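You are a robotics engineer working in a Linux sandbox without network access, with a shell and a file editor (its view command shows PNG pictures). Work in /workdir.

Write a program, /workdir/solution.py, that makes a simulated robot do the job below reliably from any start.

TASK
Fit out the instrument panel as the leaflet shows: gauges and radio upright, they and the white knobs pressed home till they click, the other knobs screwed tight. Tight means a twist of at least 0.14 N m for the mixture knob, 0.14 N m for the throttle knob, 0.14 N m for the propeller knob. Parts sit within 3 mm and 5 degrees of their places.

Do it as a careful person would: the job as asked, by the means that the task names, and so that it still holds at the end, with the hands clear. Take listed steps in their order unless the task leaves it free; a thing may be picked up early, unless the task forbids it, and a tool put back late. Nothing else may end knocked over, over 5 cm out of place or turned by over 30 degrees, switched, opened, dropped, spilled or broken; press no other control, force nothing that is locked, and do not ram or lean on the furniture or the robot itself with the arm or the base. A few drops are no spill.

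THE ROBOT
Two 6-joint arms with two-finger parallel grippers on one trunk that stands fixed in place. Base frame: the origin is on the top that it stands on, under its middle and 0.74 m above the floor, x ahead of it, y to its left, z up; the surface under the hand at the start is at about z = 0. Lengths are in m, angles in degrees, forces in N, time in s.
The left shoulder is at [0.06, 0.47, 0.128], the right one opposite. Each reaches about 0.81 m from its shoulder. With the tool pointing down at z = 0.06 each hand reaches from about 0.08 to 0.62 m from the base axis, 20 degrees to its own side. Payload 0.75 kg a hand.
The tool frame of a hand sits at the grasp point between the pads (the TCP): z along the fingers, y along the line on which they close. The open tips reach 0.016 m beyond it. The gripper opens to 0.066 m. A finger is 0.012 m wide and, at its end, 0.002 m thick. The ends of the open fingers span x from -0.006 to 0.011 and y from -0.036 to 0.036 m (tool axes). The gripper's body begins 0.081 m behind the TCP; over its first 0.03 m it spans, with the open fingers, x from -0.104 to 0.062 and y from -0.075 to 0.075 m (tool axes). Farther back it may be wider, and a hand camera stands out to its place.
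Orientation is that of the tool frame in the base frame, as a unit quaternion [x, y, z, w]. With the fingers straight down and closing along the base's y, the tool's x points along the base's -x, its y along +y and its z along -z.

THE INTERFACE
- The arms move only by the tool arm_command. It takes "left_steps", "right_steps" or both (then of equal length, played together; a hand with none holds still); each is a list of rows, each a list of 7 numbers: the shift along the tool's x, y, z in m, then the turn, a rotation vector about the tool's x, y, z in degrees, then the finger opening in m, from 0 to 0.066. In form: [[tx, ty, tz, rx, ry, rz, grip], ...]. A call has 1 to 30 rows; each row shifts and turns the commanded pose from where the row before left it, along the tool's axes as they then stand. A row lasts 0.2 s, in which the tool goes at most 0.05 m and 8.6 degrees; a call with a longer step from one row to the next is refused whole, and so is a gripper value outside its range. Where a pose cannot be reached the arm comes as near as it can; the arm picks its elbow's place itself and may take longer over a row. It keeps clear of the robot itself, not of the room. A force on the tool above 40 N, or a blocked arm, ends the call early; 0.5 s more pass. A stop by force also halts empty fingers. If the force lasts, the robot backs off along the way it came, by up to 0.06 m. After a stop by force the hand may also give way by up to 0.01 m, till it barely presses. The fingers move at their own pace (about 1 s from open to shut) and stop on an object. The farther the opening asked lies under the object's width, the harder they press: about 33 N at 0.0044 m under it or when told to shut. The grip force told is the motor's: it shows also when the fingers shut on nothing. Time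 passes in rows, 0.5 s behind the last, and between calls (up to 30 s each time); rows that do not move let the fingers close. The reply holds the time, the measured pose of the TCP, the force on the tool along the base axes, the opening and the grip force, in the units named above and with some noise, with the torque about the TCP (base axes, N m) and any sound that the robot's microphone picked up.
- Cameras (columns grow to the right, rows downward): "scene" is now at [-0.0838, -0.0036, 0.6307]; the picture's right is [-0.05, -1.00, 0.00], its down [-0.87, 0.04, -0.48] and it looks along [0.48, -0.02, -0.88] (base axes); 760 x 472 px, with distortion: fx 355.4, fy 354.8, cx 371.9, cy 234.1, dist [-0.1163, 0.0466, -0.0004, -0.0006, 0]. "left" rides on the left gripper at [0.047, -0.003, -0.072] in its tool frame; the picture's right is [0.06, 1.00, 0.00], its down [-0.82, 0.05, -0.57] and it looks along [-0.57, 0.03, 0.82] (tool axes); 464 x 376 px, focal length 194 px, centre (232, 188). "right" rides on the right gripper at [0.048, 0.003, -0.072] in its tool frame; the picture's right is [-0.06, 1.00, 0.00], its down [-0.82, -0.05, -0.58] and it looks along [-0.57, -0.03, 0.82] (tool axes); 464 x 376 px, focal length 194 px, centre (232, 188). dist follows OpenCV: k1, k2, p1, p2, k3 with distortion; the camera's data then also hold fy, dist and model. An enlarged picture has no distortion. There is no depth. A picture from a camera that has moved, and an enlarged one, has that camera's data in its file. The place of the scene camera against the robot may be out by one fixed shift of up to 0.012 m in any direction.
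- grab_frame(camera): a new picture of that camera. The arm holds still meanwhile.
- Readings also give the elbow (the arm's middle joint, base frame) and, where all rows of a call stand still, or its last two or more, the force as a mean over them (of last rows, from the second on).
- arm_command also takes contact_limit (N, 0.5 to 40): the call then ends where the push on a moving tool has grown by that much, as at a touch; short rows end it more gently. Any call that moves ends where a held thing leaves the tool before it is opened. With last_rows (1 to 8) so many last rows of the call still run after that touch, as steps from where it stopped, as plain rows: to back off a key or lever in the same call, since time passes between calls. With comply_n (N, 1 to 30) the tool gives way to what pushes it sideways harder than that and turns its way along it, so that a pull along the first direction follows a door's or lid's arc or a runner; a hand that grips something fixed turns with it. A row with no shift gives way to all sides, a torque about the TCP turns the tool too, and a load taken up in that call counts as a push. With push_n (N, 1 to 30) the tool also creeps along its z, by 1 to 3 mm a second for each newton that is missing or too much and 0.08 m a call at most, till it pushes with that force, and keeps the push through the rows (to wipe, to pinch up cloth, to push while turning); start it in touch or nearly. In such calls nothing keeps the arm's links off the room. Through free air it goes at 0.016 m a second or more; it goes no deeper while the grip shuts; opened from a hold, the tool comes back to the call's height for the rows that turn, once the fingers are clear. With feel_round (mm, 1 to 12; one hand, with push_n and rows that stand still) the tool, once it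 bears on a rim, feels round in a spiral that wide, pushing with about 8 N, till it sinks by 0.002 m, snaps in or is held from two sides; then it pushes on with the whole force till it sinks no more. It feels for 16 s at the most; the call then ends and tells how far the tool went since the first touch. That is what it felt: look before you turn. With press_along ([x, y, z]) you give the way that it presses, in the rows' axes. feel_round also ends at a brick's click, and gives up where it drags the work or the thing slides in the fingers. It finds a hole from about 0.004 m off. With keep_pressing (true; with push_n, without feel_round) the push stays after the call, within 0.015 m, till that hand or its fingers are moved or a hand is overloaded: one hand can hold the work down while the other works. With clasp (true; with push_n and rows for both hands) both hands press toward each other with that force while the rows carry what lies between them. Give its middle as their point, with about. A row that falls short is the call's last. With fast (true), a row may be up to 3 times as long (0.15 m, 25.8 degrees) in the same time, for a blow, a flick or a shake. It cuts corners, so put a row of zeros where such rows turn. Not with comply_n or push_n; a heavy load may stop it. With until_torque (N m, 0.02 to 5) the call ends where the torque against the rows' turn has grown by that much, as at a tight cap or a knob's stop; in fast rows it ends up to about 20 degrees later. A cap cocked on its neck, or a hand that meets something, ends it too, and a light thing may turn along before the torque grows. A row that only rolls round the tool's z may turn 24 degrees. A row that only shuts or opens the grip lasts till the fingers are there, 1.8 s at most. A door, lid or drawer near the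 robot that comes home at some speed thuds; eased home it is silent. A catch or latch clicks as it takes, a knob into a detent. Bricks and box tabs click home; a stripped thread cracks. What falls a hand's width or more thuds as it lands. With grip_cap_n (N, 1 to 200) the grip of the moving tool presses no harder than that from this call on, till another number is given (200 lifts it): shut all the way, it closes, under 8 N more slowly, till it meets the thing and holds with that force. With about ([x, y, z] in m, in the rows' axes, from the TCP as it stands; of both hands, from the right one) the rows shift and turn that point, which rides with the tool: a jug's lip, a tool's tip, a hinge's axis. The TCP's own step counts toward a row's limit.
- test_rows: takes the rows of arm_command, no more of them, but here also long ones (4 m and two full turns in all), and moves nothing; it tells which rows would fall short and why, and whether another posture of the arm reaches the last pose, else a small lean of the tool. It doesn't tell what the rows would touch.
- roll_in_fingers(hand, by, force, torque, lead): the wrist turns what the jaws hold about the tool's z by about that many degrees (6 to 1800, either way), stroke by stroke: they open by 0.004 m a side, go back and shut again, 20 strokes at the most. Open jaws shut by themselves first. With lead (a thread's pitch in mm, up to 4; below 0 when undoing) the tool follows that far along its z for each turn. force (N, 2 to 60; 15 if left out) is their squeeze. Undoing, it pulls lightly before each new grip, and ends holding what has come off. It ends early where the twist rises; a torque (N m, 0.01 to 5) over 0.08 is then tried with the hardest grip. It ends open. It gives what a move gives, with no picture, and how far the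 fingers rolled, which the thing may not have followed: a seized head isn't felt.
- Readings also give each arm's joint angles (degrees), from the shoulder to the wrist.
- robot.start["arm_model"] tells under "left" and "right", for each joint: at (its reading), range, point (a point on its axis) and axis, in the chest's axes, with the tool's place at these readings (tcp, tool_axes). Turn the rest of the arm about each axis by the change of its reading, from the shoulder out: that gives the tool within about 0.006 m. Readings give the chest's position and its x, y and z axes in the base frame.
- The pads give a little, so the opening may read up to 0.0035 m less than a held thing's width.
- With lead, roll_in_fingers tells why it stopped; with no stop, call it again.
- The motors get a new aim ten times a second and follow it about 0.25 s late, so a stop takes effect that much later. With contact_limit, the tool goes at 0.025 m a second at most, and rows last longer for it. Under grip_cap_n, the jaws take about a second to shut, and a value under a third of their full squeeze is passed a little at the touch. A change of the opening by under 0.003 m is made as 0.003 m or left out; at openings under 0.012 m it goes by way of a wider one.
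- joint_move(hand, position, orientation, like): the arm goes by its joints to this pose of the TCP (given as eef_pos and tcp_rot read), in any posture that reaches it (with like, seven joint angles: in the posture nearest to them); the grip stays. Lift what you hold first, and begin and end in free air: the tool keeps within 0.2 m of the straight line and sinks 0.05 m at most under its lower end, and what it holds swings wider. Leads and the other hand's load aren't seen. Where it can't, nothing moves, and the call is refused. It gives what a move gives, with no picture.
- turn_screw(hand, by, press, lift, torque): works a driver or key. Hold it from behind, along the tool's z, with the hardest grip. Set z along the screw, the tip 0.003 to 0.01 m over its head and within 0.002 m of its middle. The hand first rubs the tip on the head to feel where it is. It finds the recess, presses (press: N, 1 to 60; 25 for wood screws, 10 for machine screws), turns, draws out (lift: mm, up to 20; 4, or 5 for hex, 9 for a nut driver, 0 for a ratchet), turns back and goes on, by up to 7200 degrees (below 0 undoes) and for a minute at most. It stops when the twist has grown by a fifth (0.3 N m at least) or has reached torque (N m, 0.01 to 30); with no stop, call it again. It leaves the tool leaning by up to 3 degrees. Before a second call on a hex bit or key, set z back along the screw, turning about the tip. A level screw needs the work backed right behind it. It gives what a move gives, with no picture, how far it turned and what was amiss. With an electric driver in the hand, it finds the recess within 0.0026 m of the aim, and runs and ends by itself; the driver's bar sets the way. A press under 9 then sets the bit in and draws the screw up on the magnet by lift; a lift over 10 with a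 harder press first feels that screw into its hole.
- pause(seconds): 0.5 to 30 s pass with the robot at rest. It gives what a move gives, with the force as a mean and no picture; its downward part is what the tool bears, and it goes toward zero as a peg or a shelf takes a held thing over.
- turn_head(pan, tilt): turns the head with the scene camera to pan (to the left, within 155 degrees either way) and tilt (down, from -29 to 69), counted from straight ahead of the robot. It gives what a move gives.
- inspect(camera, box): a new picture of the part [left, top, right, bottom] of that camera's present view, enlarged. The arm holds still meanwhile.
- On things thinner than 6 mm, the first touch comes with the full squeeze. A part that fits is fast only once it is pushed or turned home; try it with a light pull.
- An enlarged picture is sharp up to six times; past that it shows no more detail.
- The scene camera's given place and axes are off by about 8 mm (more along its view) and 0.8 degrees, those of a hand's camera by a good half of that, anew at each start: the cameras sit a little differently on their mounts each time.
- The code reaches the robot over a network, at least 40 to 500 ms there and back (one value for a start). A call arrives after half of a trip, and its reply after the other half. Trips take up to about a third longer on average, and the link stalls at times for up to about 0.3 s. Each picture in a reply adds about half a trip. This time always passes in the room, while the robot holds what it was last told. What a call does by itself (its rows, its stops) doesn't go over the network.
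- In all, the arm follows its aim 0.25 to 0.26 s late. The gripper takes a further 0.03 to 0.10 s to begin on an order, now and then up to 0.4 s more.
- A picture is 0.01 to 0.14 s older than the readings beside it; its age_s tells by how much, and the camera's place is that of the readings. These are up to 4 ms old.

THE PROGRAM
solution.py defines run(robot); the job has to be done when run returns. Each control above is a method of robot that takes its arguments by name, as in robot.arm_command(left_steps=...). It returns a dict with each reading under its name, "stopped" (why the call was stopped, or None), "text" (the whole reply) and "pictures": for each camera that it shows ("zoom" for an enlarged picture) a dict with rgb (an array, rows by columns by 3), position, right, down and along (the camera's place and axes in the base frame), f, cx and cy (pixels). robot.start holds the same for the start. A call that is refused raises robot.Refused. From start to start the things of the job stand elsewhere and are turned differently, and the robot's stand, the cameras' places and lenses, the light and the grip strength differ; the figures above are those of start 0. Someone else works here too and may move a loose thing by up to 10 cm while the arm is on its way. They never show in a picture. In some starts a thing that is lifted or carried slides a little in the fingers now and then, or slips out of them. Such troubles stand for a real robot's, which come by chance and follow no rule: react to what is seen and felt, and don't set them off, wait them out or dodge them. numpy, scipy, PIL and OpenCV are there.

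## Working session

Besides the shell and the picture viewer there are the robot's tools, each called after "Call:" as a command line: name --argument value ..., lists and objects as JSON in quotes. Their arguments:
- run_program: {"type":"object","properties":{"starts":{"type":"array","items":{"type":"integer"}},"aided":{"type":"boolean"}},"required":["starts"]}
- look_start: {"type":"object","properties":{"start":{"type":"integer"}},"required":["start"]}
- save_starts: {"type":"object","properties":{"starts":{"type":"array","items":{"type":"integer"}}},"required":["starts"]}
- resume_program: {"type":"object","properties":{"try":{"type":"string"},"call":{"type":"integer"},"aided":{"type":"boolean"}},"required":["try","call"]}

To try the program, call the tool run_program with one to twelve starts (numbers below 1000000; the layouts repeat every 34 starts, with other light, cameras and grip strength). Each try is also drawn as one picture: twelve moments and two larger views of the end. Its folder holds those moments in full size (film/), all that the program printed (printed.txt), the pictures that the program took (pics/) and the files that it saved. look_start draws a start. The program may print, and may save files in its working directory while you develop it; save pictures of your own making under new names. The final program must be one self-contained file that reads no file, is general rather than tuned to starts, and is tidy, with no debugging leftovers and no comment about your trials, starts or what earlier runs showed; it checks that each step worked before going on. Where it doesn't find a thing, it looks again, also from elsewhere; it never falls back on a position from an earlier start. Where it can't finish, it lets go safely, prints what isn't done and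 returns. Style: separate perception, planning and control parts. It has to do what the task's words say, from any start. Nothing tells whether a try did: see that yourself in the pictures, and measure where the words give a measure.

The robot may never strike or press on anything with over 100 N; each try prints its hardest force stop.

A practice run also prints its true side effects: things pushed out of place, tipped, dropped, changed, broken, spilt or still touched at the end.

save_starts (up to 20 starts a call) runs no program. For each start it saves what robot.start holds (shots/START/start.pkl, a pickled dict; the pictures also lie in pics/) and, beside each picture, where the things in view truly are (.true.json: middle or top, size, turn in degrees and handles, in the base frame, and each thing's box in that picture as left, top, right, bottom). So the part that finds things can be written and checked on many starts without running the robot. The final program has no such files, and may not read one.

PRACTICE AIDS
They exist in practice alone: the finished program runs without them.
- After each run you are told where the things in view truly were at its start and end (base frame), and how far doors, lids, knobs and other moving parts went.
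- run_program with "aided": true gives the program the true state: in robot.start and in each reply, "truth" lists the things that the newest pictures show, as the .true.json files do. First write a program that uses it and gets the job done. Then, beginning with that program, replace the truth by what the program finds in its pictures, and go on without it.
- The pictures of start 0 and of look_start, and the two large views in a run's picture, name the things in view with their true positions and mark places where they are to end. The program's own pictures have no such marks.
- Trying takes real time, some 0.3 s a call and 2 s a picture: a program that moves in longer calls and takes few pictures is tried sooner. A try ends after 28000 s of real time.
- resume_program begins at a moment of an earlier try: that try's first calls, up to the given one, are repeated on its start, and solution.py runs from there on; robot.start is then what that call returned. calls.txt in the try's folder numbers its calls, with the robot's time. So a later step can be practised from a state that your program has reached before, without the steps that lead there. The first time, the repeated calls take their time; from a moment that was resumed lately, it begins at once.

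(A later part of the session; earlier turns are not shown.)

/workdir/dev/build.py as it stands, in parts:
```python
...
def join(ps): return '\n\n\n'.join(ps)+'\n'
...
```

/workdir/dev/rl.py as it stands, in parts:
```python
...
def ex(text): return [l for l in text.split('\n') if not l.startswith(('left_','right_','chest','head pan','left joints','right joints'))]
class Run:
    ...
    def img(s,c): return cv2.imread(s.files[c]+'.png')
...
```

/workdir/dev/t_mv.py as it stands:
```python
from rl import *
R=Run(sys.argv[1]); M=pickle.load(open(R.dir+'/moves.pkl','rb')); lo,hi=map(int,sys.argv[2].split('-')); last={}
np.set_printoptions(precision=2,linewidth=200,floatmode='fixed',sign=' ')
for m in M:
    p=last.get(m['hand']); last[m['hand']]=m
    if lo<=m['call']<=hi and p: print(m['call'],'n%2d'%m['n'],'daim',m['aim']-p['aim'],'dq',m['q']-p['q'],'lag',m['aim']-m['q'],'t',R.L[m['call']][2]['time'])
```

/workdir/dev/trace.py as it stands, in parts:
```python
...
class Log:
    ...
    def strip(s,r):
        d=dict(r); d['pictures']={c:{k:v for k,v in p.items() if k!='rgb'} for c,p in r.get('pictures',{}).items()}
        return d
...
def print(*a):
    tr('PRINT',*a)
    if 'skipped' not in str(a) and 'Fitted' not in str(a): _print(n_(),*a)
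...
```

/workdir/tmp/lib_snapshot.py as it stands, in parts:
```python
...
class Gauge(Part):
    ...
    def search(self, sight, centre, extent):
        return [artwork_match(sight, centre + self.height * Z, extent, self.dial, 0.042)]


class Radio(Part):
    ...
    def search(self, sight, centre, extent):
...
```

```bash
cd /workdir/dev; cat > t_ent.py <<'E'
import sys,glob,re
for d in sorted(sum([glob.glob(f'/workdir/runs/{a}*') for a in sys.argv[1:]],[])):
    print('==',d[14:]); cur=None; last=''
    for l in open(d+'/trace.txt'):
        w=l.split()
        if len(w)<2: continue
        if w[1]=='LEG':
            if cur: print(cur)
            m=re.search(r'(left|right) tilt (-?\d+).*merit (\d+)',l); cur=f'{w[0]} {w[2][:4]} {m[1][0]}{m[2]} m{m[3]}'+('' if l.strip().endswith('home') else ' >table')
        elif cur is None: continue
        elif w[1]=='settle': last=' '.join(w[2:5])[1:]
        elif w[1] in('enters','thread_catches'): cur+=f' |s {last}'
        elif w[1]=='over': cur+=' o('+' '.join(w[3:6])[1:]+')'
        elif w[1]=='felt': cur+=' FELT'
        elif w[1]=='press': cur+=' p'+w[2]
        elif w[1]=='press_on_face': cur+=' FACE'
        elif w[1]=='!': cur+=(' SNAP' if w[2]!='None' else '')+(' T' if 'torque' in l else ' x' if 'limit' in l else ' LOST' if 'left the' in l else '')
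        elif w[1]=='PRINT' and 'Fitted' not in l: cur+=' ['+' '.join(w[-4:])+']'
    print(cur)
E
python3 t_ent.py 021 | grep -v "get round the propeller" | cut -c1-210; python3 - <<'E'
from rl import *
R=Run('021_start1')
for c in (589,592): print(ex(R.L[c][2]['text']),R.L[c][2]['right_joint angles'])
R=Run('021_start2')
for c in range(386,394): print(c,ex(R.L[c][2]['text'])[1:]) if R.L[c][0]=='arm_command' else 0
E
```

```text
== 021_start0
36 airs l0 m27 |s 0.4 -0.1 -0.8 o(-0.2 0.1 14.2) p10 SNAP p17
65 hori l12 m25 |s 0.7 -0.2 -0.2 o(0.4 -0.1 31.8) FELT o(0.3 0.0 1.2) p10 p17 p24 x p31 FACE p17 SNAP x p25
117 alti l24 m20 |s 0.1 -0.3 1.2 o(-0.2 0.3 21.3) p10 SNAP p17 x
147 turn l12 m15 |s 0.1 -0.5 -0.1 o(-0.1 -0.1 19.2) p10 SNAP p17
176 head l0 m27 |s -0.1 -0.3 -0.1 o(0.5 -0.4 24.3) SNAP p10
205 clim l-24 m23 |s 0.4 0.8 0.8 o(-0.1 0.5 10.8) p10 x p17 x p24 x p31 FACE SNAP p17
252 radi r48 m22 >table
271 radi r0 m27 |s 0.4 0.7 -0.6 o(-0.3 0.0 20.1) p10 SNAP p17
300 volu r0 m27 |s -0.5 1.0 0.5 o(-0.1 -0.6 1.8) p10 SNAP p17
346 tuni r0 m21 |s -0.1 0.2 0.2 o(0.1 0.9 8.4) FELT o(0.2 5.1 5.0) [swung in the fingers]
385 tuni r0 m27 |s 0.4 0.5 -0.5 o(-0.2 0.8 8.4) FELT o(-0.0 0.2 1.3) p10 p17 SNAP p24
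418 mixt r0 m24 |s 0.0 0.2 0.1 o(5.7 -3.6 10.5) |s -0.5 -1.1 -0.3 o(0.0 1.0 -0.6) T T
509 prop r0 m30 |s 0.1 0.1 0.7 o(0.5 0.7 -1.3) T T
574 thro r0 m31 |s 0.7 0.1 0.4 o(0.1 0.6 -1.8) T T T T
== 021_start1
36 airs r-24 m23 |s 0.8 0.4 -1.1 o(-0.3 -0.0 14.6) p10 p17 SNAP p24
67 hori l0 m31 >table
88 hori r-24 m23 |s 0.6 -0.3 -0.3 o(0.5 0.0 28.0) SNAP p10
119 alti l0 m31 >table
138 alti r-24 m23 |s 0.2 1.5 0.4 o(0.1 -1.0 20.5) SNAP p10
176 turn r0 m27 |s 0.8 0.9 3.5 o(-0.0 0.0 17.4) p10 SNAP p17
212 head l24 m23 |s -0.6 0.4 -0.3 o(0.5 0.2 28.9) FELT o(0.8 -0.4 1.2) p10 p17 x p24 x p31 FACE SNAP p17
259 clim l0 m31 >table
279 clim r-24 m23 |s 0.1 0.7 0.5 o(0.3 -0.8 12.0) SNAP p10
313 radi l32 m27 >table [the hand expects it]
340 radi r32 m25 >table
360 radi r0 m27 |s 0.1 -0.1 -1.1 o(0.1 -0.6 21.2) p10 SNAP p17
389 volu r0 m28 |s 0.3 0.3 0.0 o(0.3 0.8 6.5) FELT o(1.3 2.2 3.8) [swung in the fingers]
424 volu r0 m27 |s -0.2 0.5 -0.4 o(0.1 0.0 6.6) FELT o(0.1 -0.3 0.4) p10 p17 p24 p31 SNAP
456 tuni r0 m22 |s -0.2 -0.1 -0.5 o(1.5 1.7 6.9) o(1.4 1.6 7.1) |s 0.3 -0.2 0.5 o(0.2 0.1 8.4) SNAP FELT o(-0.1 -1.1 -0.2)
503 mixt r0 m31 |s 0.8 -0.0 -0.0 o(3.8 -2.8 11.3) |s -0.3 -0.8 -0.0 o(0.4 0.9 -0.6) T T
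584 prop r12 m23 >table [round the propeller knob]
605 prop r12 m23 >table [round the propeller knob]
626 prop r12 m23 >table [round the propeller knob]
647 prop r12 m23 >table [round the propeller knob]
668 prop r12 m23 >table [round the propeller knob]
689 prop r12 m23 >table [round the propeller knob]
710 prop r12 m23 >table [round the propeller knob]
731 prop r12 m23 >table [round the propeller knob]
752 prop r12 m23 >table [round the propeller knob]
773 prop r12 m23 >table [round the propeller knob] [round the propeller knob]
785 thro r0 m31 |s 0.1 -0.0 0.1 o(0.5 0.7 -0.9) T T
== 021_start2
36 airs l12 m25 |s 0.1 -0.2 0.1 o(0.1 -0.1 15.5) p10 SNAP p17
65 hori l0 m27 |s 0.1 0.0 0.9 o(0.1 0.2 26.6) SNAP p10
94 alti l0 m27 |s 0.3 -0.3 -0.6 o(-0.2 -0.2 22.1) p10 SNAP p17
123 turn l0 m27 |s -0.1 0.0 0.1 o(-0.4 0.7 17.4) p10 SNAP p17
151 head l0 m27 |s 0.4 -0.1 -0.2 o(-0.6 0.9 21.4) p10 SNAP p17
179 clim l0 m27 |s 0.2 0.3 -0.5 o(-0.2 -0.1 12.8) p10 SNAP p17
208 radi r32 m27 >table
228 radi r0 m31 >table
248 radi l-24 m23 |s 0.2 -0.0 -0.6 o(-0.7 0.2 20.2) p10 p17 p24 x p31 FACE SNAP
287 volu r0 m31 >table
309 volu l0 m23 |s -0.1 -0.4 -0.8 o(3.1 -3.2 7.3) o(3.1 -3.2 7.3) [swung in the fingers]
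343 volu l0 m25 |s 0.2 -0.3 0.5 o(2.0 -3.4 8.3) o(2.0 -3.5 8.4) |s -0.2 -0.1 -0.0 o(-0.3 0.6 7.4) FELT o(0.1 -0.3 0.3) p10 SNAP p17
384 tuni r-24 m28 >table [round the tuning knob]
406 tuni r-24 m28 >table
427 tuni l0 m22 |s -0.4 -0.2 -0.3 o(0.8 -1.7 4.6) o(1.3 -2.8 4.3) [swung in the fingers]
461 tuni l0 m25 |s 0.1 0.1 -0.4 o(-0.2 0.2 1.9) SNAP p10
485 mixt r0 m26 |s 0.3 0.0 -1.2 x o(0.3 0.9 -1.1) T T
547 prop l0 m24 |s 0.3 0.3 -0.3 o(1.0 -0.8 -0.5) T T
612 thro r35 m26 >table
633 thro l0 m25 |s -0.3 0.1 0.7 x o(0.6 -0.5 -1.3) T T
== 021_start3
36 airs l-24 m23 |s -0.2 -0.2 -0.1 o(-0.4 -0.0 19.6) SNAP FELT o(-0.3 0.2 -0.0)
72 hori r24 m21 |s 0.8 1.0 0.6 o(0.6 -0.5 28.0) SNAP p10
101 alti l0 m31 >table
121 alti r-24 m23 |s -0.1 0.4 -0.3 o(0.0 0.2 26.5) FELT o(-0.2 -0.2 1.6) p10 p17 p24 x p31 FACE SNAP p17
168 turn l-12 m25 |s -0.4 0.0 -0.5 o(-0.5 0.4 16.5) p10 p17 x p24 p31 FACE p17 SNAP p25
218 head l24 m23 LOST [now the measured one]
240 head l24 m23 |s -0.4 -0.1 0.7 o(-0.6 0.5 22.9) p10 x p17 x p24 p31 FACE p17 x p25 x p33 x p41 x p48 FACE x p17 p25 p33 x p41 x p48 FACE p17 x p25 x p33 x p41 x p48 [does not click home] [does not click home
320 clim l0 m31 >table
339 clim l0 m31 >table
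358 clim r-24 m23 |s 0.4 0.8 -0.6 o(0.1 -1.0 11.7) SNAP p10
395 radi r0 m31 >table
416 radi r32 m27 >table
436 radi r0 m27 |s -0.2 0.2 -0.9 o(-0.6 1.2 19.5) SNAP p10
464 volu r0 m23 |s -0.0 0.4 0.1 o(-0.2 -0.2 1.5) p10 p17 SNAP p24
501 tuni r0 m28 |s -0.1 -0.4 -0.6 o(0.0 -0.2 1.7) p10 SNAP p17
529 mixt r0 m30 |s -0.5 0.3 -0.4 o(0.7 0.9 -0.7) T T
594 prop r0 m31 |s 0.1 0.1 -0.2 o(0.6 0.7 -0.7) T T
659 thro r0 m31 |s -0.0 0.7 -0.2 o(0.7 0.3 -1.5) T T
['time: 922.7', "right hand out of reach, approached as far as the arm can: row 2 (row 2: the arm would meet the robot's body; short by 0.004 m and 0.0 degrees)", 'stops so far: 2, the hardest at 40 N'] [59.9, -20.0, 0.0, 151.0, -8.0, 58.8, -27.3]
['time: 926.1', "right hand out of reach, approached as far as the arm can: row 3 (row 3: the arm would meet the robot's body; short by 0.003 m and 1.0 degrees)", 'stops so far: 2, the hardest at 40 N'] [59.9, -19.9, 0.0, 151.2, -8.1, 58.7, -27.3]
386 ['stops so far: 1, the hardest at 55 N']
388 ['stops so far: 1, the hardest at 55 N']
390 ['stops so far: 1, the hardest at 55 N']
391 ['stops so far: 1, the hardest at 55 N']
392 ['stops so far: 1, the hardest at 55 N']
393 ['stops so far: 1, the hardest at 55 N']
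```

```bash
cd /workdir/dev; awk '$1>=384 && $1<=394' ../runs/021_start2/trace.txt | cut -c1-140;  awk '$1<=16' ../runs/021_start1/trace.txt | grep "radio\|tuning\|volume" | cut -c1-140; python3 t_mv.py 021_start2 386-393 | cut -c1-200; python3 - <<'E'
from rl import *
R=Run('021_start1'); print([c for c in R.files if c<20]); 
ims=[R.img(6),R.img(316)]+[R.img(c) for c in (10,12,13,15)]
ims=[cv2.resize(i,(int(i.shape[1]*330/i.shape[0]),330),interpolation=cv2.INTER_AREA) for i in ims]
W=max(sum(i.shape[1] for i in ims[:3]),sum(i.shape[1] for i in ims[3:])); rows=[np.hstack(r) for r in (ims[:3],ims[3:])]
cv2.imwrite('/workdir/tmp/m.png',np.vstack([np.pad(r,((0,0),(0,W-r.shape[1]),(0,0))) for r in rows]))
E
```

```text
 384       measure volume knob 10.5/12.0 (197 236 77.2 y-60 l0.5) moved [-0.1 0.2 0.1 0.4 0.0 -0.0]
 384 PRINT Fitted the volume knob
 384 PART tuning knob call 384 t=467 real 513
 384   LEG tuning knob right tilt -24 w 0.0191 merit 28 (521 -76 14.3 y-0 l0.0) -> (200 -80 14.4 y30 l0.0) 
 384     pick_up
 385       travel left (270 500 300.0 y0 l0.0) [-0.8 -1.9 -0.2 -0.3 0.0 -0.4]
 386       travel right (514 -76 79.0 y0 l24.0) [-1.7 1.4 1.4 0.4 0.3 0.3]
 387       measure tuning knob 11.3/12.0 (521 -78 12.3 y0 l0.1) moved [-0.1 -1.9 -2.0 -0.0 0.1 0.0]
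 389       measure tuning knob 11.8/12.0 (521 -78 11.7 y0 l0.1) moved [0.2 0.3 -0.6 -0.0 0.1 0.0]
 393       settle [3.9 -3.4 -0.4 0.0 -0.1 -0.2]
 393 PRINT Trouble: the fingers do not get round the tuning knob
 393     give_up
  15     found radio (297 681 18.2 y-180 l80.5) truth ([0.357, -0.518, 0.016], 108.0)
  15     found volume knob (468 -262 14.4 y0 l0.0) truth 
  15     found tuning knob None truth 
386 n17 daim [ 54.83  67.99 -45.94 -18.34 -38.99  60.13] dq [ 54.01  66.87 -44.98 -17.51 -38.27  59.06] lag [ 0.34 -0.30 -0.77 -0.77 -0.49  0.69] t 475.8
388 n 3 daim [-0.82  1.79  5.51 -1.10 -5.94  2.22] dq [-0.47  2.01  4.33 -1.20 -5.78  2.21] lag [-0.02 -0.51  0.41 -0.67 -0.65  0.70] t 477.3
390 n 3 daim [ 0.66  1.64  1.39 -0.67 -2.83  1.23] dq [ 0.41  1.48  1.72 -0.71 -3.10  1.49] lag [ 0.23 -0.35  0.08 -0.63 -0.39  0.44] t 478.8
391 n 2 daim [-0.45  0.00  0.00  0.00 -0.12  0.00] dq [ 0.13  0.08  0.05 -0.36 -0.14  0.32] lag [-0.35 -0.43  0.03 -0.28 -0.37  0.12] t 479.9
392 n 2 daim [-0.22  0.00 -0.70  0.00  0.45  0.00] dq [-0.04  0.04 -0.13  0.12  0.16 -0.01] lag [-0.53 -0.47 -0.54 -0.40 -0.07  0.13] t 480.9
393 n 2 daim [-0.22  0.00  0.00  0.00 -0.41 -0.59] dq [-0.72  0.11 -0.23  0.03 -0.07 -0.61] lag [-0.03 -0.58 -0.31 -0.42 -0.40  0.16] t 481.9
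[6, 7, 9, 10, 11, 12, 13, 14, 15, 17, 19]
```

View /workdir/tmp/m.png

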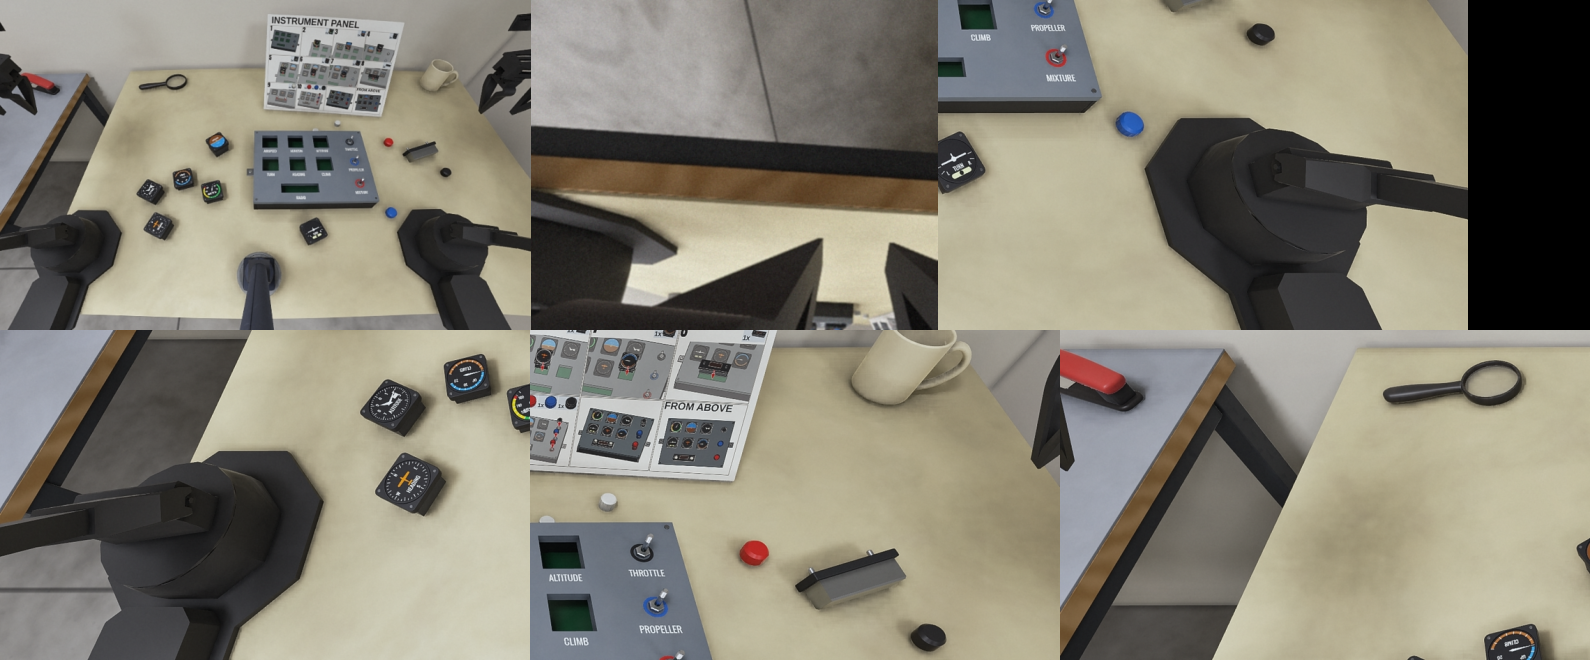

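```bash
cd /workdir/src; wc -l *; cat 00_head.py 10_geometry.py 20_sight.py
```

```text
    15 00_head.py
    87 10_geometry.py
   289 20_sight.py
   299 30_things.py
   123 35_finding.py
    69 40_kinematics.py
    46 45_calibration.py
   213 50_planning.py
   198 60_arm.py
    30 65_head.py
   110 70_scout.py
   247 75_carry.py
    59 80_job.py
   182 90_sheet.py
  1967 total
"""Fit out the instrument panel: six gauges, the radio, two white knobs and three screw knobs.

Perception finds the panel and the parts with the scene camera and measures them with the hand cameras.
Planning picks an arm, a grasp and a free path. Control moves the soft arms and seats each part.
"""
import base64
import contextlib
import itertools
import math
from dataclasses import dataclass, replace

import cv2
import numpy as np
from scipy.optimize import least_squares
from scipy.spatial.transform import Rotation
# ======================================================================================
# Geometry: poses are 4 x 4 matrices, lengths metres, angles degrees unless said otherwise
# ======================================================================================

X, Y, Z = np.eye(3)


def pose(xyz=(0, 0, 0), rotvec=(0, 0, 0)):
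    """Pose from a position and a rotation vector in radians."""
    result = np.eye(4)
    result[:3, :3] = cv2.Rodrigues(np.array(rotvec, float))[0]
    result[:3, 3] = xyz
    return result


def shift(x=0.0, y=0.0, z=0.0):
    return pose((x, y, z))


def turn(axis, degrees):
    return pose(rotvec=np.multiply(axis, math.radians(degrees)))


def inverse(frame):
    result = np.eye(4)
    result[:3, :3] = frame[:3, :3].T
    result[:3, 3] = -frame[:3, :3].T @ frame[:3, 3]
    return result


def placed(frame, points):
    """Points of a frame, expressed in the frame's parent."""
    return np.asarray(points, float) @ frame[:3, :3].T + frame[:3, 3]


def six(frame):
    """Position and rotation vector (radians) of a pose as one vector."""
    return np.r_[frame[:3, 3], Rotation.from_matrix(frame[:3, :3]).as_rotvec()]


def unit(vector):
    return np.asarray(vector, float) / max(np.linalg.norm(vector), 1e-12)


def wrapped(degrees):
    return (degrees + 180.0) % 360.0 - 180.0


def yaw_of(frame):
    return math.degrees(math.atan2(frame[1, 0], frame[0, 0]))


def angle_between(a, b):
    return math.degrees(math.acos(np.clip(unit(a) @ unit(b), -1, 1)))


def lean_of(frame):
    """Angle between a frame's z axis and the vertical."""
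    return angle_between(frame[:3, 2], Z)


def upright(xyz, yaw=0.0):
    return pose(xyz, (0, 0, math.radians(yaw)))


def swung(frame, z_axis):
    """The frame turned the shortest way about its origin until its z lies along z_axis."""
    result = turn(unit(np.cross(frame[:3, 2], z_axis)), angle_between(frame[:3, 2], z_axis)) @ frame
    result[:3, 3] = frame[:3, 3]
    return result


def gap(a, b):
    """Distance and angle between two poses."""
    difference = six(inverse(a) @ b)
    return np.linalg.norm(difference[:3]), math.degrees(np.linalg.norm(difference[3:]))


def between(start, end, step):
    """Poses on the straight way from start to end, at most step metres and 300 step degrees apart."""
    distance, angle = gap(start, end)
    change = six(inverse(start) @ end)
    count = 1 + int(max(distance, angle / 300) / step)
    return [start @ pose(change[:3] * k / count, change[3:] * k / count) for k in range(1, count + 1)]


FINGERS_DOWN = turn(Y, 180)
# ======================================================================================
# Perception: pictures, printed artwork, outlines and pose fitting
# ======================================================================================

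def camera_pose(picture):
    """The camera's pose as the robot reads it."""
    frame = pose(picture["position"])
    frame[:3, :3] = Rotation.from_matrix(np.c_[picture["right"], picture["down"], picture["along"]]).as_matrix()
    return frame


class Sight:
    """A picture and the pose of its camera in the world."""

    def __init__(self, picture, frame, blinds=()):
        self.rgb = np.asarray(picture["rgb"], np.float32)
        self.size = np.array(self.rgb.shape[1::-1])
        self.frame = frame
        self.focal = np.array([picture["f"], picture.get("fy", picture["f"])])
        self.centre = np.array([picture["cx"], picture["cy"]]) - 0.5
        self.lens = picture.get("dist", (0, 0, 0, 0))[:4]
        self.light = np.percentile(self.rgb[::4, ::4, 1], 90).clip(100, 200) / 200
        self.likenesses = {}
        self.blinds = blinds
        self.clear = np.ones(self.rgb.shape[:2], np.float32)
        self.hide([])

    def project(self, points):
        """Pixels of world points; points behind the camera land far outside the picture."""
        local = placed(inverse(self.frame), points)
        flat = np.clip(local[..., :2] / np.maximum(local[..., 2:], 1e-4), -50, 50)
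        x, y = flat[..., 0], flat[..., 1]
        k1, k2, p1, p2 = self.lens
        r2 = np.minimum(x * x + y * y, 3)
        radial = 1 + k1 * r2 + k2 * r2 * r2
        bent = np.stack([x * radial + 2 * p1 * x * y + p2 * (r2 + 2 * x * x),
                         y * radial + 2 * p2 * x * y + p1 * (r2 + 2 * y * y)], -1)
        return self.centre + self.focal * bent

    def read(self, image, pixels, border=cv2.BORDER_REPLICATE):
        """Values of an image of this view at a grid or a list of pixels."""
        grid = np.asarray(pixels, np.float32)
        values = cv2.remap(image, grid.reshape(-1, grid.shape[-2], 2), None, cv2.INTER_LINEAR, borderMode=border)
        return values.reshape(grid.shape[:-1] + image.shape[2:])

    def shows(self, pixels):
        return self.read(self.clear, pixels, cv2.BORDER_CONSTANT) > 0.99

    def hide(self, solids, margin=0.002):
        """Leave out what the picture shows of these solids and of the robot."""
        self.clear[:] = 1
        for corners in [*self.blinds, *(solid.corners(margin) for solid in solids)]:
            depths = placed(inverse(self.frame), corners)[:, 2] - 0.01
            ahead = depths > 0
            if ahead.any():
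                part = (depths[ahead, None] / (depths[ahead, None] - depths[~ahead]))[..., None]
                cuts = corners[ahead, None] * (1 - part) + corners[~ahead] * part
                pixels = self.project(np.r_[corners[ahead], cuts.reshape(-1, 3)])
                cv2.fillConvexPoly(self.clear, cv2.convexHull(np.round(pixels).astype(np.int32)), 0.0)

    def footprint(self, frame):
        """Pixels per metre along a frame's x and y, as a 2 x 2 matrix."""
        pixels = self.project(placed(frame, [(0, 0, 0), (0.001, 0, 0), (0, 0.001, 0)]))
        return (pixels[1:] - pixels[0]).T / 0.001

    def flattened(self, frame, columns, rows, pitch, image=None):
        """The frame's xy plane seen square on, and the picture's pixels for it."""
        pixels = self.project(placed(frame, lattice(columns, rows, pitch)))
        return self.read(self.rgb if image is None else image, pixels), pixels


def enlarged(robot, camera, whole, points):
    """An enlarged picture of world points, given the camera's whole view."""
    pixels = whole.project(points)
    low = np.clip(pixels.min(0), 0, whole.size - 40)
    high = np.clip(pixels.max(0), low + 40, whole.size)
    return robot.inspect(camera=camera, box=[int(value) for value in (*low, *high)])["pictures"]["zoom"]


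def lattice(columns, rows, pitch):
    """Points of a picture that lies centred on the xy plane, y up."""
    xs, ys = (np.arange(columns) - (columns - 1) / 2) * pitch, ((rows - 1) / 2 - np.arange(rows)) * pitch
    return np.stack(np.broadcast_arrays(xs[None], ys[:, None], 0.0), -1)


class Artwork:
    """A printed patch of the sheet."""

    PITCH = 1 / 3000
    sheet = None

    def __init__(self, left, top, width, height):
        self.cut = np.s_[top:top + height, left:left + width]
        self.tiles = {}

    @property
    def image(self):
        if Artwork.sheet is None:
            coded = np.frombuffer(base64.b64decode(SHEET), np.uint8)
            Artwork.sheet = cv2.imdecode(coded, cv2.IMREAD_COLOR)[..., ::-1].astype(np.float32)
        return Artwork.sheet[self.cut]

    def tile(self, x, y, width, height, pitch, yaw=0.0):
        """Part of the artwork as a camera with that pitch on it would show it."""
        key = (x, y, width, height, pitch, yaw)
        if key not in self.tiles:
            soft = cv2.GaussianBlur(self.image, (0, 0), 0.55 * pitch / self.PITCH, borderType=cv2.BORDER_REPLICATE)
            points = placed(upright((x, y, 0), -yaw), lattice(round(width / pitch), round(height / pitch), pitch))
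            pixels = points[..., :2] * (1, -1) / self.PITCH + (np.array(soft.shape[1::-1]) - 1) / 2
            self.tiles[key] = cv2.remap(soft, pixels.astype(np.float32), None, cv2.INTER_LINEAR,
                                        borderMode=cv2.BORDER_REPLICATE)
        return self.tiles[key]


def peak_offset(before, at, after):
    """Where the parabola through three neighbouring values peaks."""
    bend = before - 2 * at + after
    return np.clip(0.5 * (before - after) / np.minimum(bend, -1e-6), -1, 1)


class Print:
    """Artwork at a place on a thing, measured tile by tile. A mark is (point, pixel, weight)."""

    WORTH = 1.0

    def __init__(self, artwork, centre, tiles):
        self.artwork, self.centre, self.tiles = artwork, np.array(centre, float), tiles

    def marks(self, sight, frame, reach):
        results = [self.match(sight, frame, tile, reach) for tile in self.tiles]
        return [result for result in results if result], sum(result is not None for result in results)

    def match(self, sight, frame, tile, reach):
        """A mark; False where the tile is in view but not there; None where it cannot be judged."""
        x, y, width, height = tile
        point = self.centre + (x, y, 0)
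        spot = frame @ pose(point)
        rim = placed(spot, [(u * width / 2, v * height / 2, 0) for u, v in ((0, 0), (1, 0), (-1, 0), (0, 1), (0, -1))])
        facing = angle_between(sight.frame[:3, 3] - spot[:3, 3], spot[:3, 2])
        if facing > 72 or not sight.shows(sight.project(rim)).all():
            return None
        scale = sight.footprint(spot)
        grain = abs(np.linalg.det(scale)) ** -0.5
        pitch = Artwork.PITCH * 2 ** (max(0, math.floor(2 * math.log2(grain / Artwork.PITCH))) / 2)
        if min(width, height) < 5 * pitch:
            return None
        pattern = self.artwork.tile(x, y, width, height, pitch)
        if pattern.std((0, 1)).max() < 12:
            return None
        margin = max(2, math.ceil(reach / pitch)) + 1
        seen, _ = sight.flattened(spot, pattern.shape[1] + 2 * margin, pattern.shape[0] + 2 * margin, pitch)
        scores = cv2.matchTemplate(seen, pattern, cv2.TM_CCOEFF_NORMED)
        _, score, _, (column, row) = cv2.minMaxLoc(scores[1:-1, 1:-1])
        if score < 0.7:
            return False
        found = np.array([column + 1 + peak_offset(*scores[row + 1, column:column + 3]) - margin,
                          margin - row - 1 - peak_offset(*scores[row:row + 3, column + 1]), 0]) * pitch
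        down, right = np.gradient(pattern, axis=(0, 1))
        slopes = np.c_[right.ravel(), -down.ravel()]
        strengths, axes = np.linalg.eigh(slopes.T @ slopes)
        sharpness = axes * np.sqrt(2 * np.maximum(strengths, 0) / strengths.sum()) @ axes.T
        return point, sight.project(placed(spot, found)), sharpness @ np.linalg.inv(scale) / (0.2 * max(pitch, grain))


class Edges:
    """Edges of a thing, found where its mix of colours drops away outward; with no mix, wherever the colour changes.

    Edges that the camera sees before or behind another solid of the same thing are left out.
    """

    WORTH = 0.1

    def __init__(self, mix, contrast, segments, other=None):
        self.mix, self.contrast, self.segments, self.other = mix, contrast, np.array(segments, float), other

    def border(self, sight, frame):
        """The edges as pairs of ends, running clockwise round the thing in the picture."""
        return self.segments

    def stations(self, sight, frame):
        """Points spread evenly along the edges, and the edges' direction in the picture there."""
        ends = self.border(sight, frame)
        pixels = sight.project(placed(frame, ends))
        lengths = np.linalg.norm(pixels[:, 1] - pixels[:, 0], axis=1).clip(1e-3, 2000)
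        passed = np.r_[0, np.cumsum(lengths)]
        stations = np.linspace(0, passed[-1], int(np.clip(passed[-1] / 3, 12, 120)), endpoint=False) + 1e-4
        index = np.searchsorted(passed, stations) - 1
        part = ((stations - passed[index]) / lengths[index])[:, None]
        return (ends[index, 0] * (1 - part) + ends[index, 1] * part,
                (pixels[index, 1] - pixels[index, 0]) / lengths[index, None])

    def marks(self, sight, frame, reach):
        points, along = self.stations(sight, frame)
        centres, outward = sight.project(placed(frame, points)), along[:, ::-1] * (1, -1)
        visible = sight.shows(centres[:, None] + np.array([-2, 2])[:, None] * outward[:, None]).all(1)
        rays = points - placed(inverse(frame), sight.frame[:3, 3])
        ranges = np.linalg.norm(rays, axis=1, keepdims=True)
        if self.other:
            passing = points + rays / ranges * np.linspace(-0.06, 0.06, 41)[:, None, None]
            visible &= self.other.distance(passing).min(0) > 0.001
        if not visible.any():
            return [], 0
        points, along, centres, outward = (values[visible] for values in (points, along, centres, outward))
        scale = sight.focal[0] / ranges.mean()
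        span = max(2.0, reach * scale)
        steps = np.arange(-math.ceil(span) - 3, span + 3.01, 0.5)
        probes = centres[:, None] + steps[:, None] * outward[:, None]
        profile = sum(sight.read(sight.rgb, probes + side * along[:, None]) for side in (-1, 0, 1)) / 3
        change = (profile[:, :-6] - profile[:, 6:]) / (self.contrast * sight.light)
        drop = np.linalg.norm(change, axis=2) if self.mix is None else change @ self.mix
        steps = steps[3:-3]
        expected = outward @ self.common_shift(drop, steps, outward, span)
        near = np.abs(steps[1:-1] - expected[:, None]) <= max(1.5, 0.4 * span)
        best = np.where(near, drop[:, 1:-1], -np.inf).argmax(1) + 1
        before, at, after = (drop[np.arange(len(drop)), best + k] for k in (-1, 0, 1))
        found = centres + (steps[best] + 0.5 * peak_offset(before, at, after))[:, None] * outward
        good = np.flatnonzero(at >= np.maximum(np.maximum(before, after) - 0.03, 1))
        blur = max(0.35, 0.00012 * scale)
        return [(points[i], found[i], np.outer(outward[i], outward[i]) / blur) for i in good], len(points)

    @staticmethod
    def common_shift(drop, steps, outward, span):
        """The shift in the picture that lays most of the edges on a drop."""
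        shifts = lattice(41, 41, span / 20).reshape(-1, 3)[:, :2]
        shifts = shifts[np.linalg.norm(shifts, axis=1) <= span]
        columns = np.round((shifts @ outward.T - steps[0]) / 0.5).astype(int)
        strengths = np.maximum(drop, 0)[np.arange(len(drop)), columns]
        scores = (strengths / (strengths + 2)).mean(1) * (1 - 0.15 * (shifts ** 2).sum(1) / span ** 2)
        return shifts[scores.argmax()]


class Outline(Edges):
    """The silhouette of a convex body, given by its corners, and those of some smaller bodies within it."""

    def __init__(self, mix, contrast, corners, other=None, inner=()):
        super().__init__(mix, contrast, corners, other)
        self.bodies = [self.segments, *inner]

    def border(self, sight, frame):
        rims = [body[cv2.convexHull(sight.project(placed(frame, body)).astype(np.float32), returnPoints=False).ravel()]
                for body in self.bodies]
        return np.concatenate([np.stack([rim, np.roll(rim, -1, 0)], 1) for rim in rims])


@dataclass
class Fit:
    """A measured pose, the worth of the marks in view and of those that agree, and how well they pin it down."""
    frame: np.ndarray
    agreeing: float
    in_view: float
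    information: np.ndarray

    @property
    def share(self):
        return self.agreeing / max(self.in_view, 1)


def fit_pose(sights, frame, features, reaches, spread):
    """Refine a pose on its features. spread is the doubt about it: metres and degrees along its own axes."""
    spread = np.r_[spread[:3], np.radians(spread[3:])]
    change, agreeing, in_view, information = np.zeros(6), 0, 0, np.zeros((6, 6))
    for reach in reaches:
        groups, worths, in_view = [], [], 0
        for sight, feature in itertools.product(sights, features):
            marks, count = feature.marks(sight, frame @ pose(change[:3], change[3:]), reach)
            in_view += count * feature.WORTH
            if marks:
                groups.append((sight, *map(np.array, zip(*marks))))
                worths += [feature.WORTH] * len(marks)
        if not groups:
            return Fit(frame, 0, in_view, np.zeros((6, 6)))

        def misses(values):
            moved = frame @ pose(values[:3], values[3:])
            return np.concatenate([np.einsum("nij,nj->ni", weights, sight.project(placed(moved, points)) - pixels)
                                   for sight, points, pixels, weights in groups])

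        # Marks that were sought far and wide are taken less exactly.
        exactness = min(1.0, (0.001 / reach) ** 0.5)
        for softness in (30, 10, 4, 2, 2, 2):
            miss = misses(change)
            outlying = 1 + (miss ** 2).sum(1, keepdims=True) * (exactness / softness) ** 2
            trust = exactness * np.sqrt(np.array(worths)[:, None] / outlying)
            slopes = np.array([((misses(change + 1e-5 * axis) - miss) * trust).ravel() / 1e-5 for axis in np.eye(6)])
            information = slopes @ slopes.T
            pull = slopes @ (miss * trust).ravel() + change / spread ** 2
            change = change - np.linalg.solve(information + np.diag(spread ** -2.0), pull)
        agreeing = np.dot(worths, np.linalg.norm(misses(change), axis=1) < 4)
    return Fit(frame @ pose(change[:3], change[3:]), agreeing, in_view, information)
```

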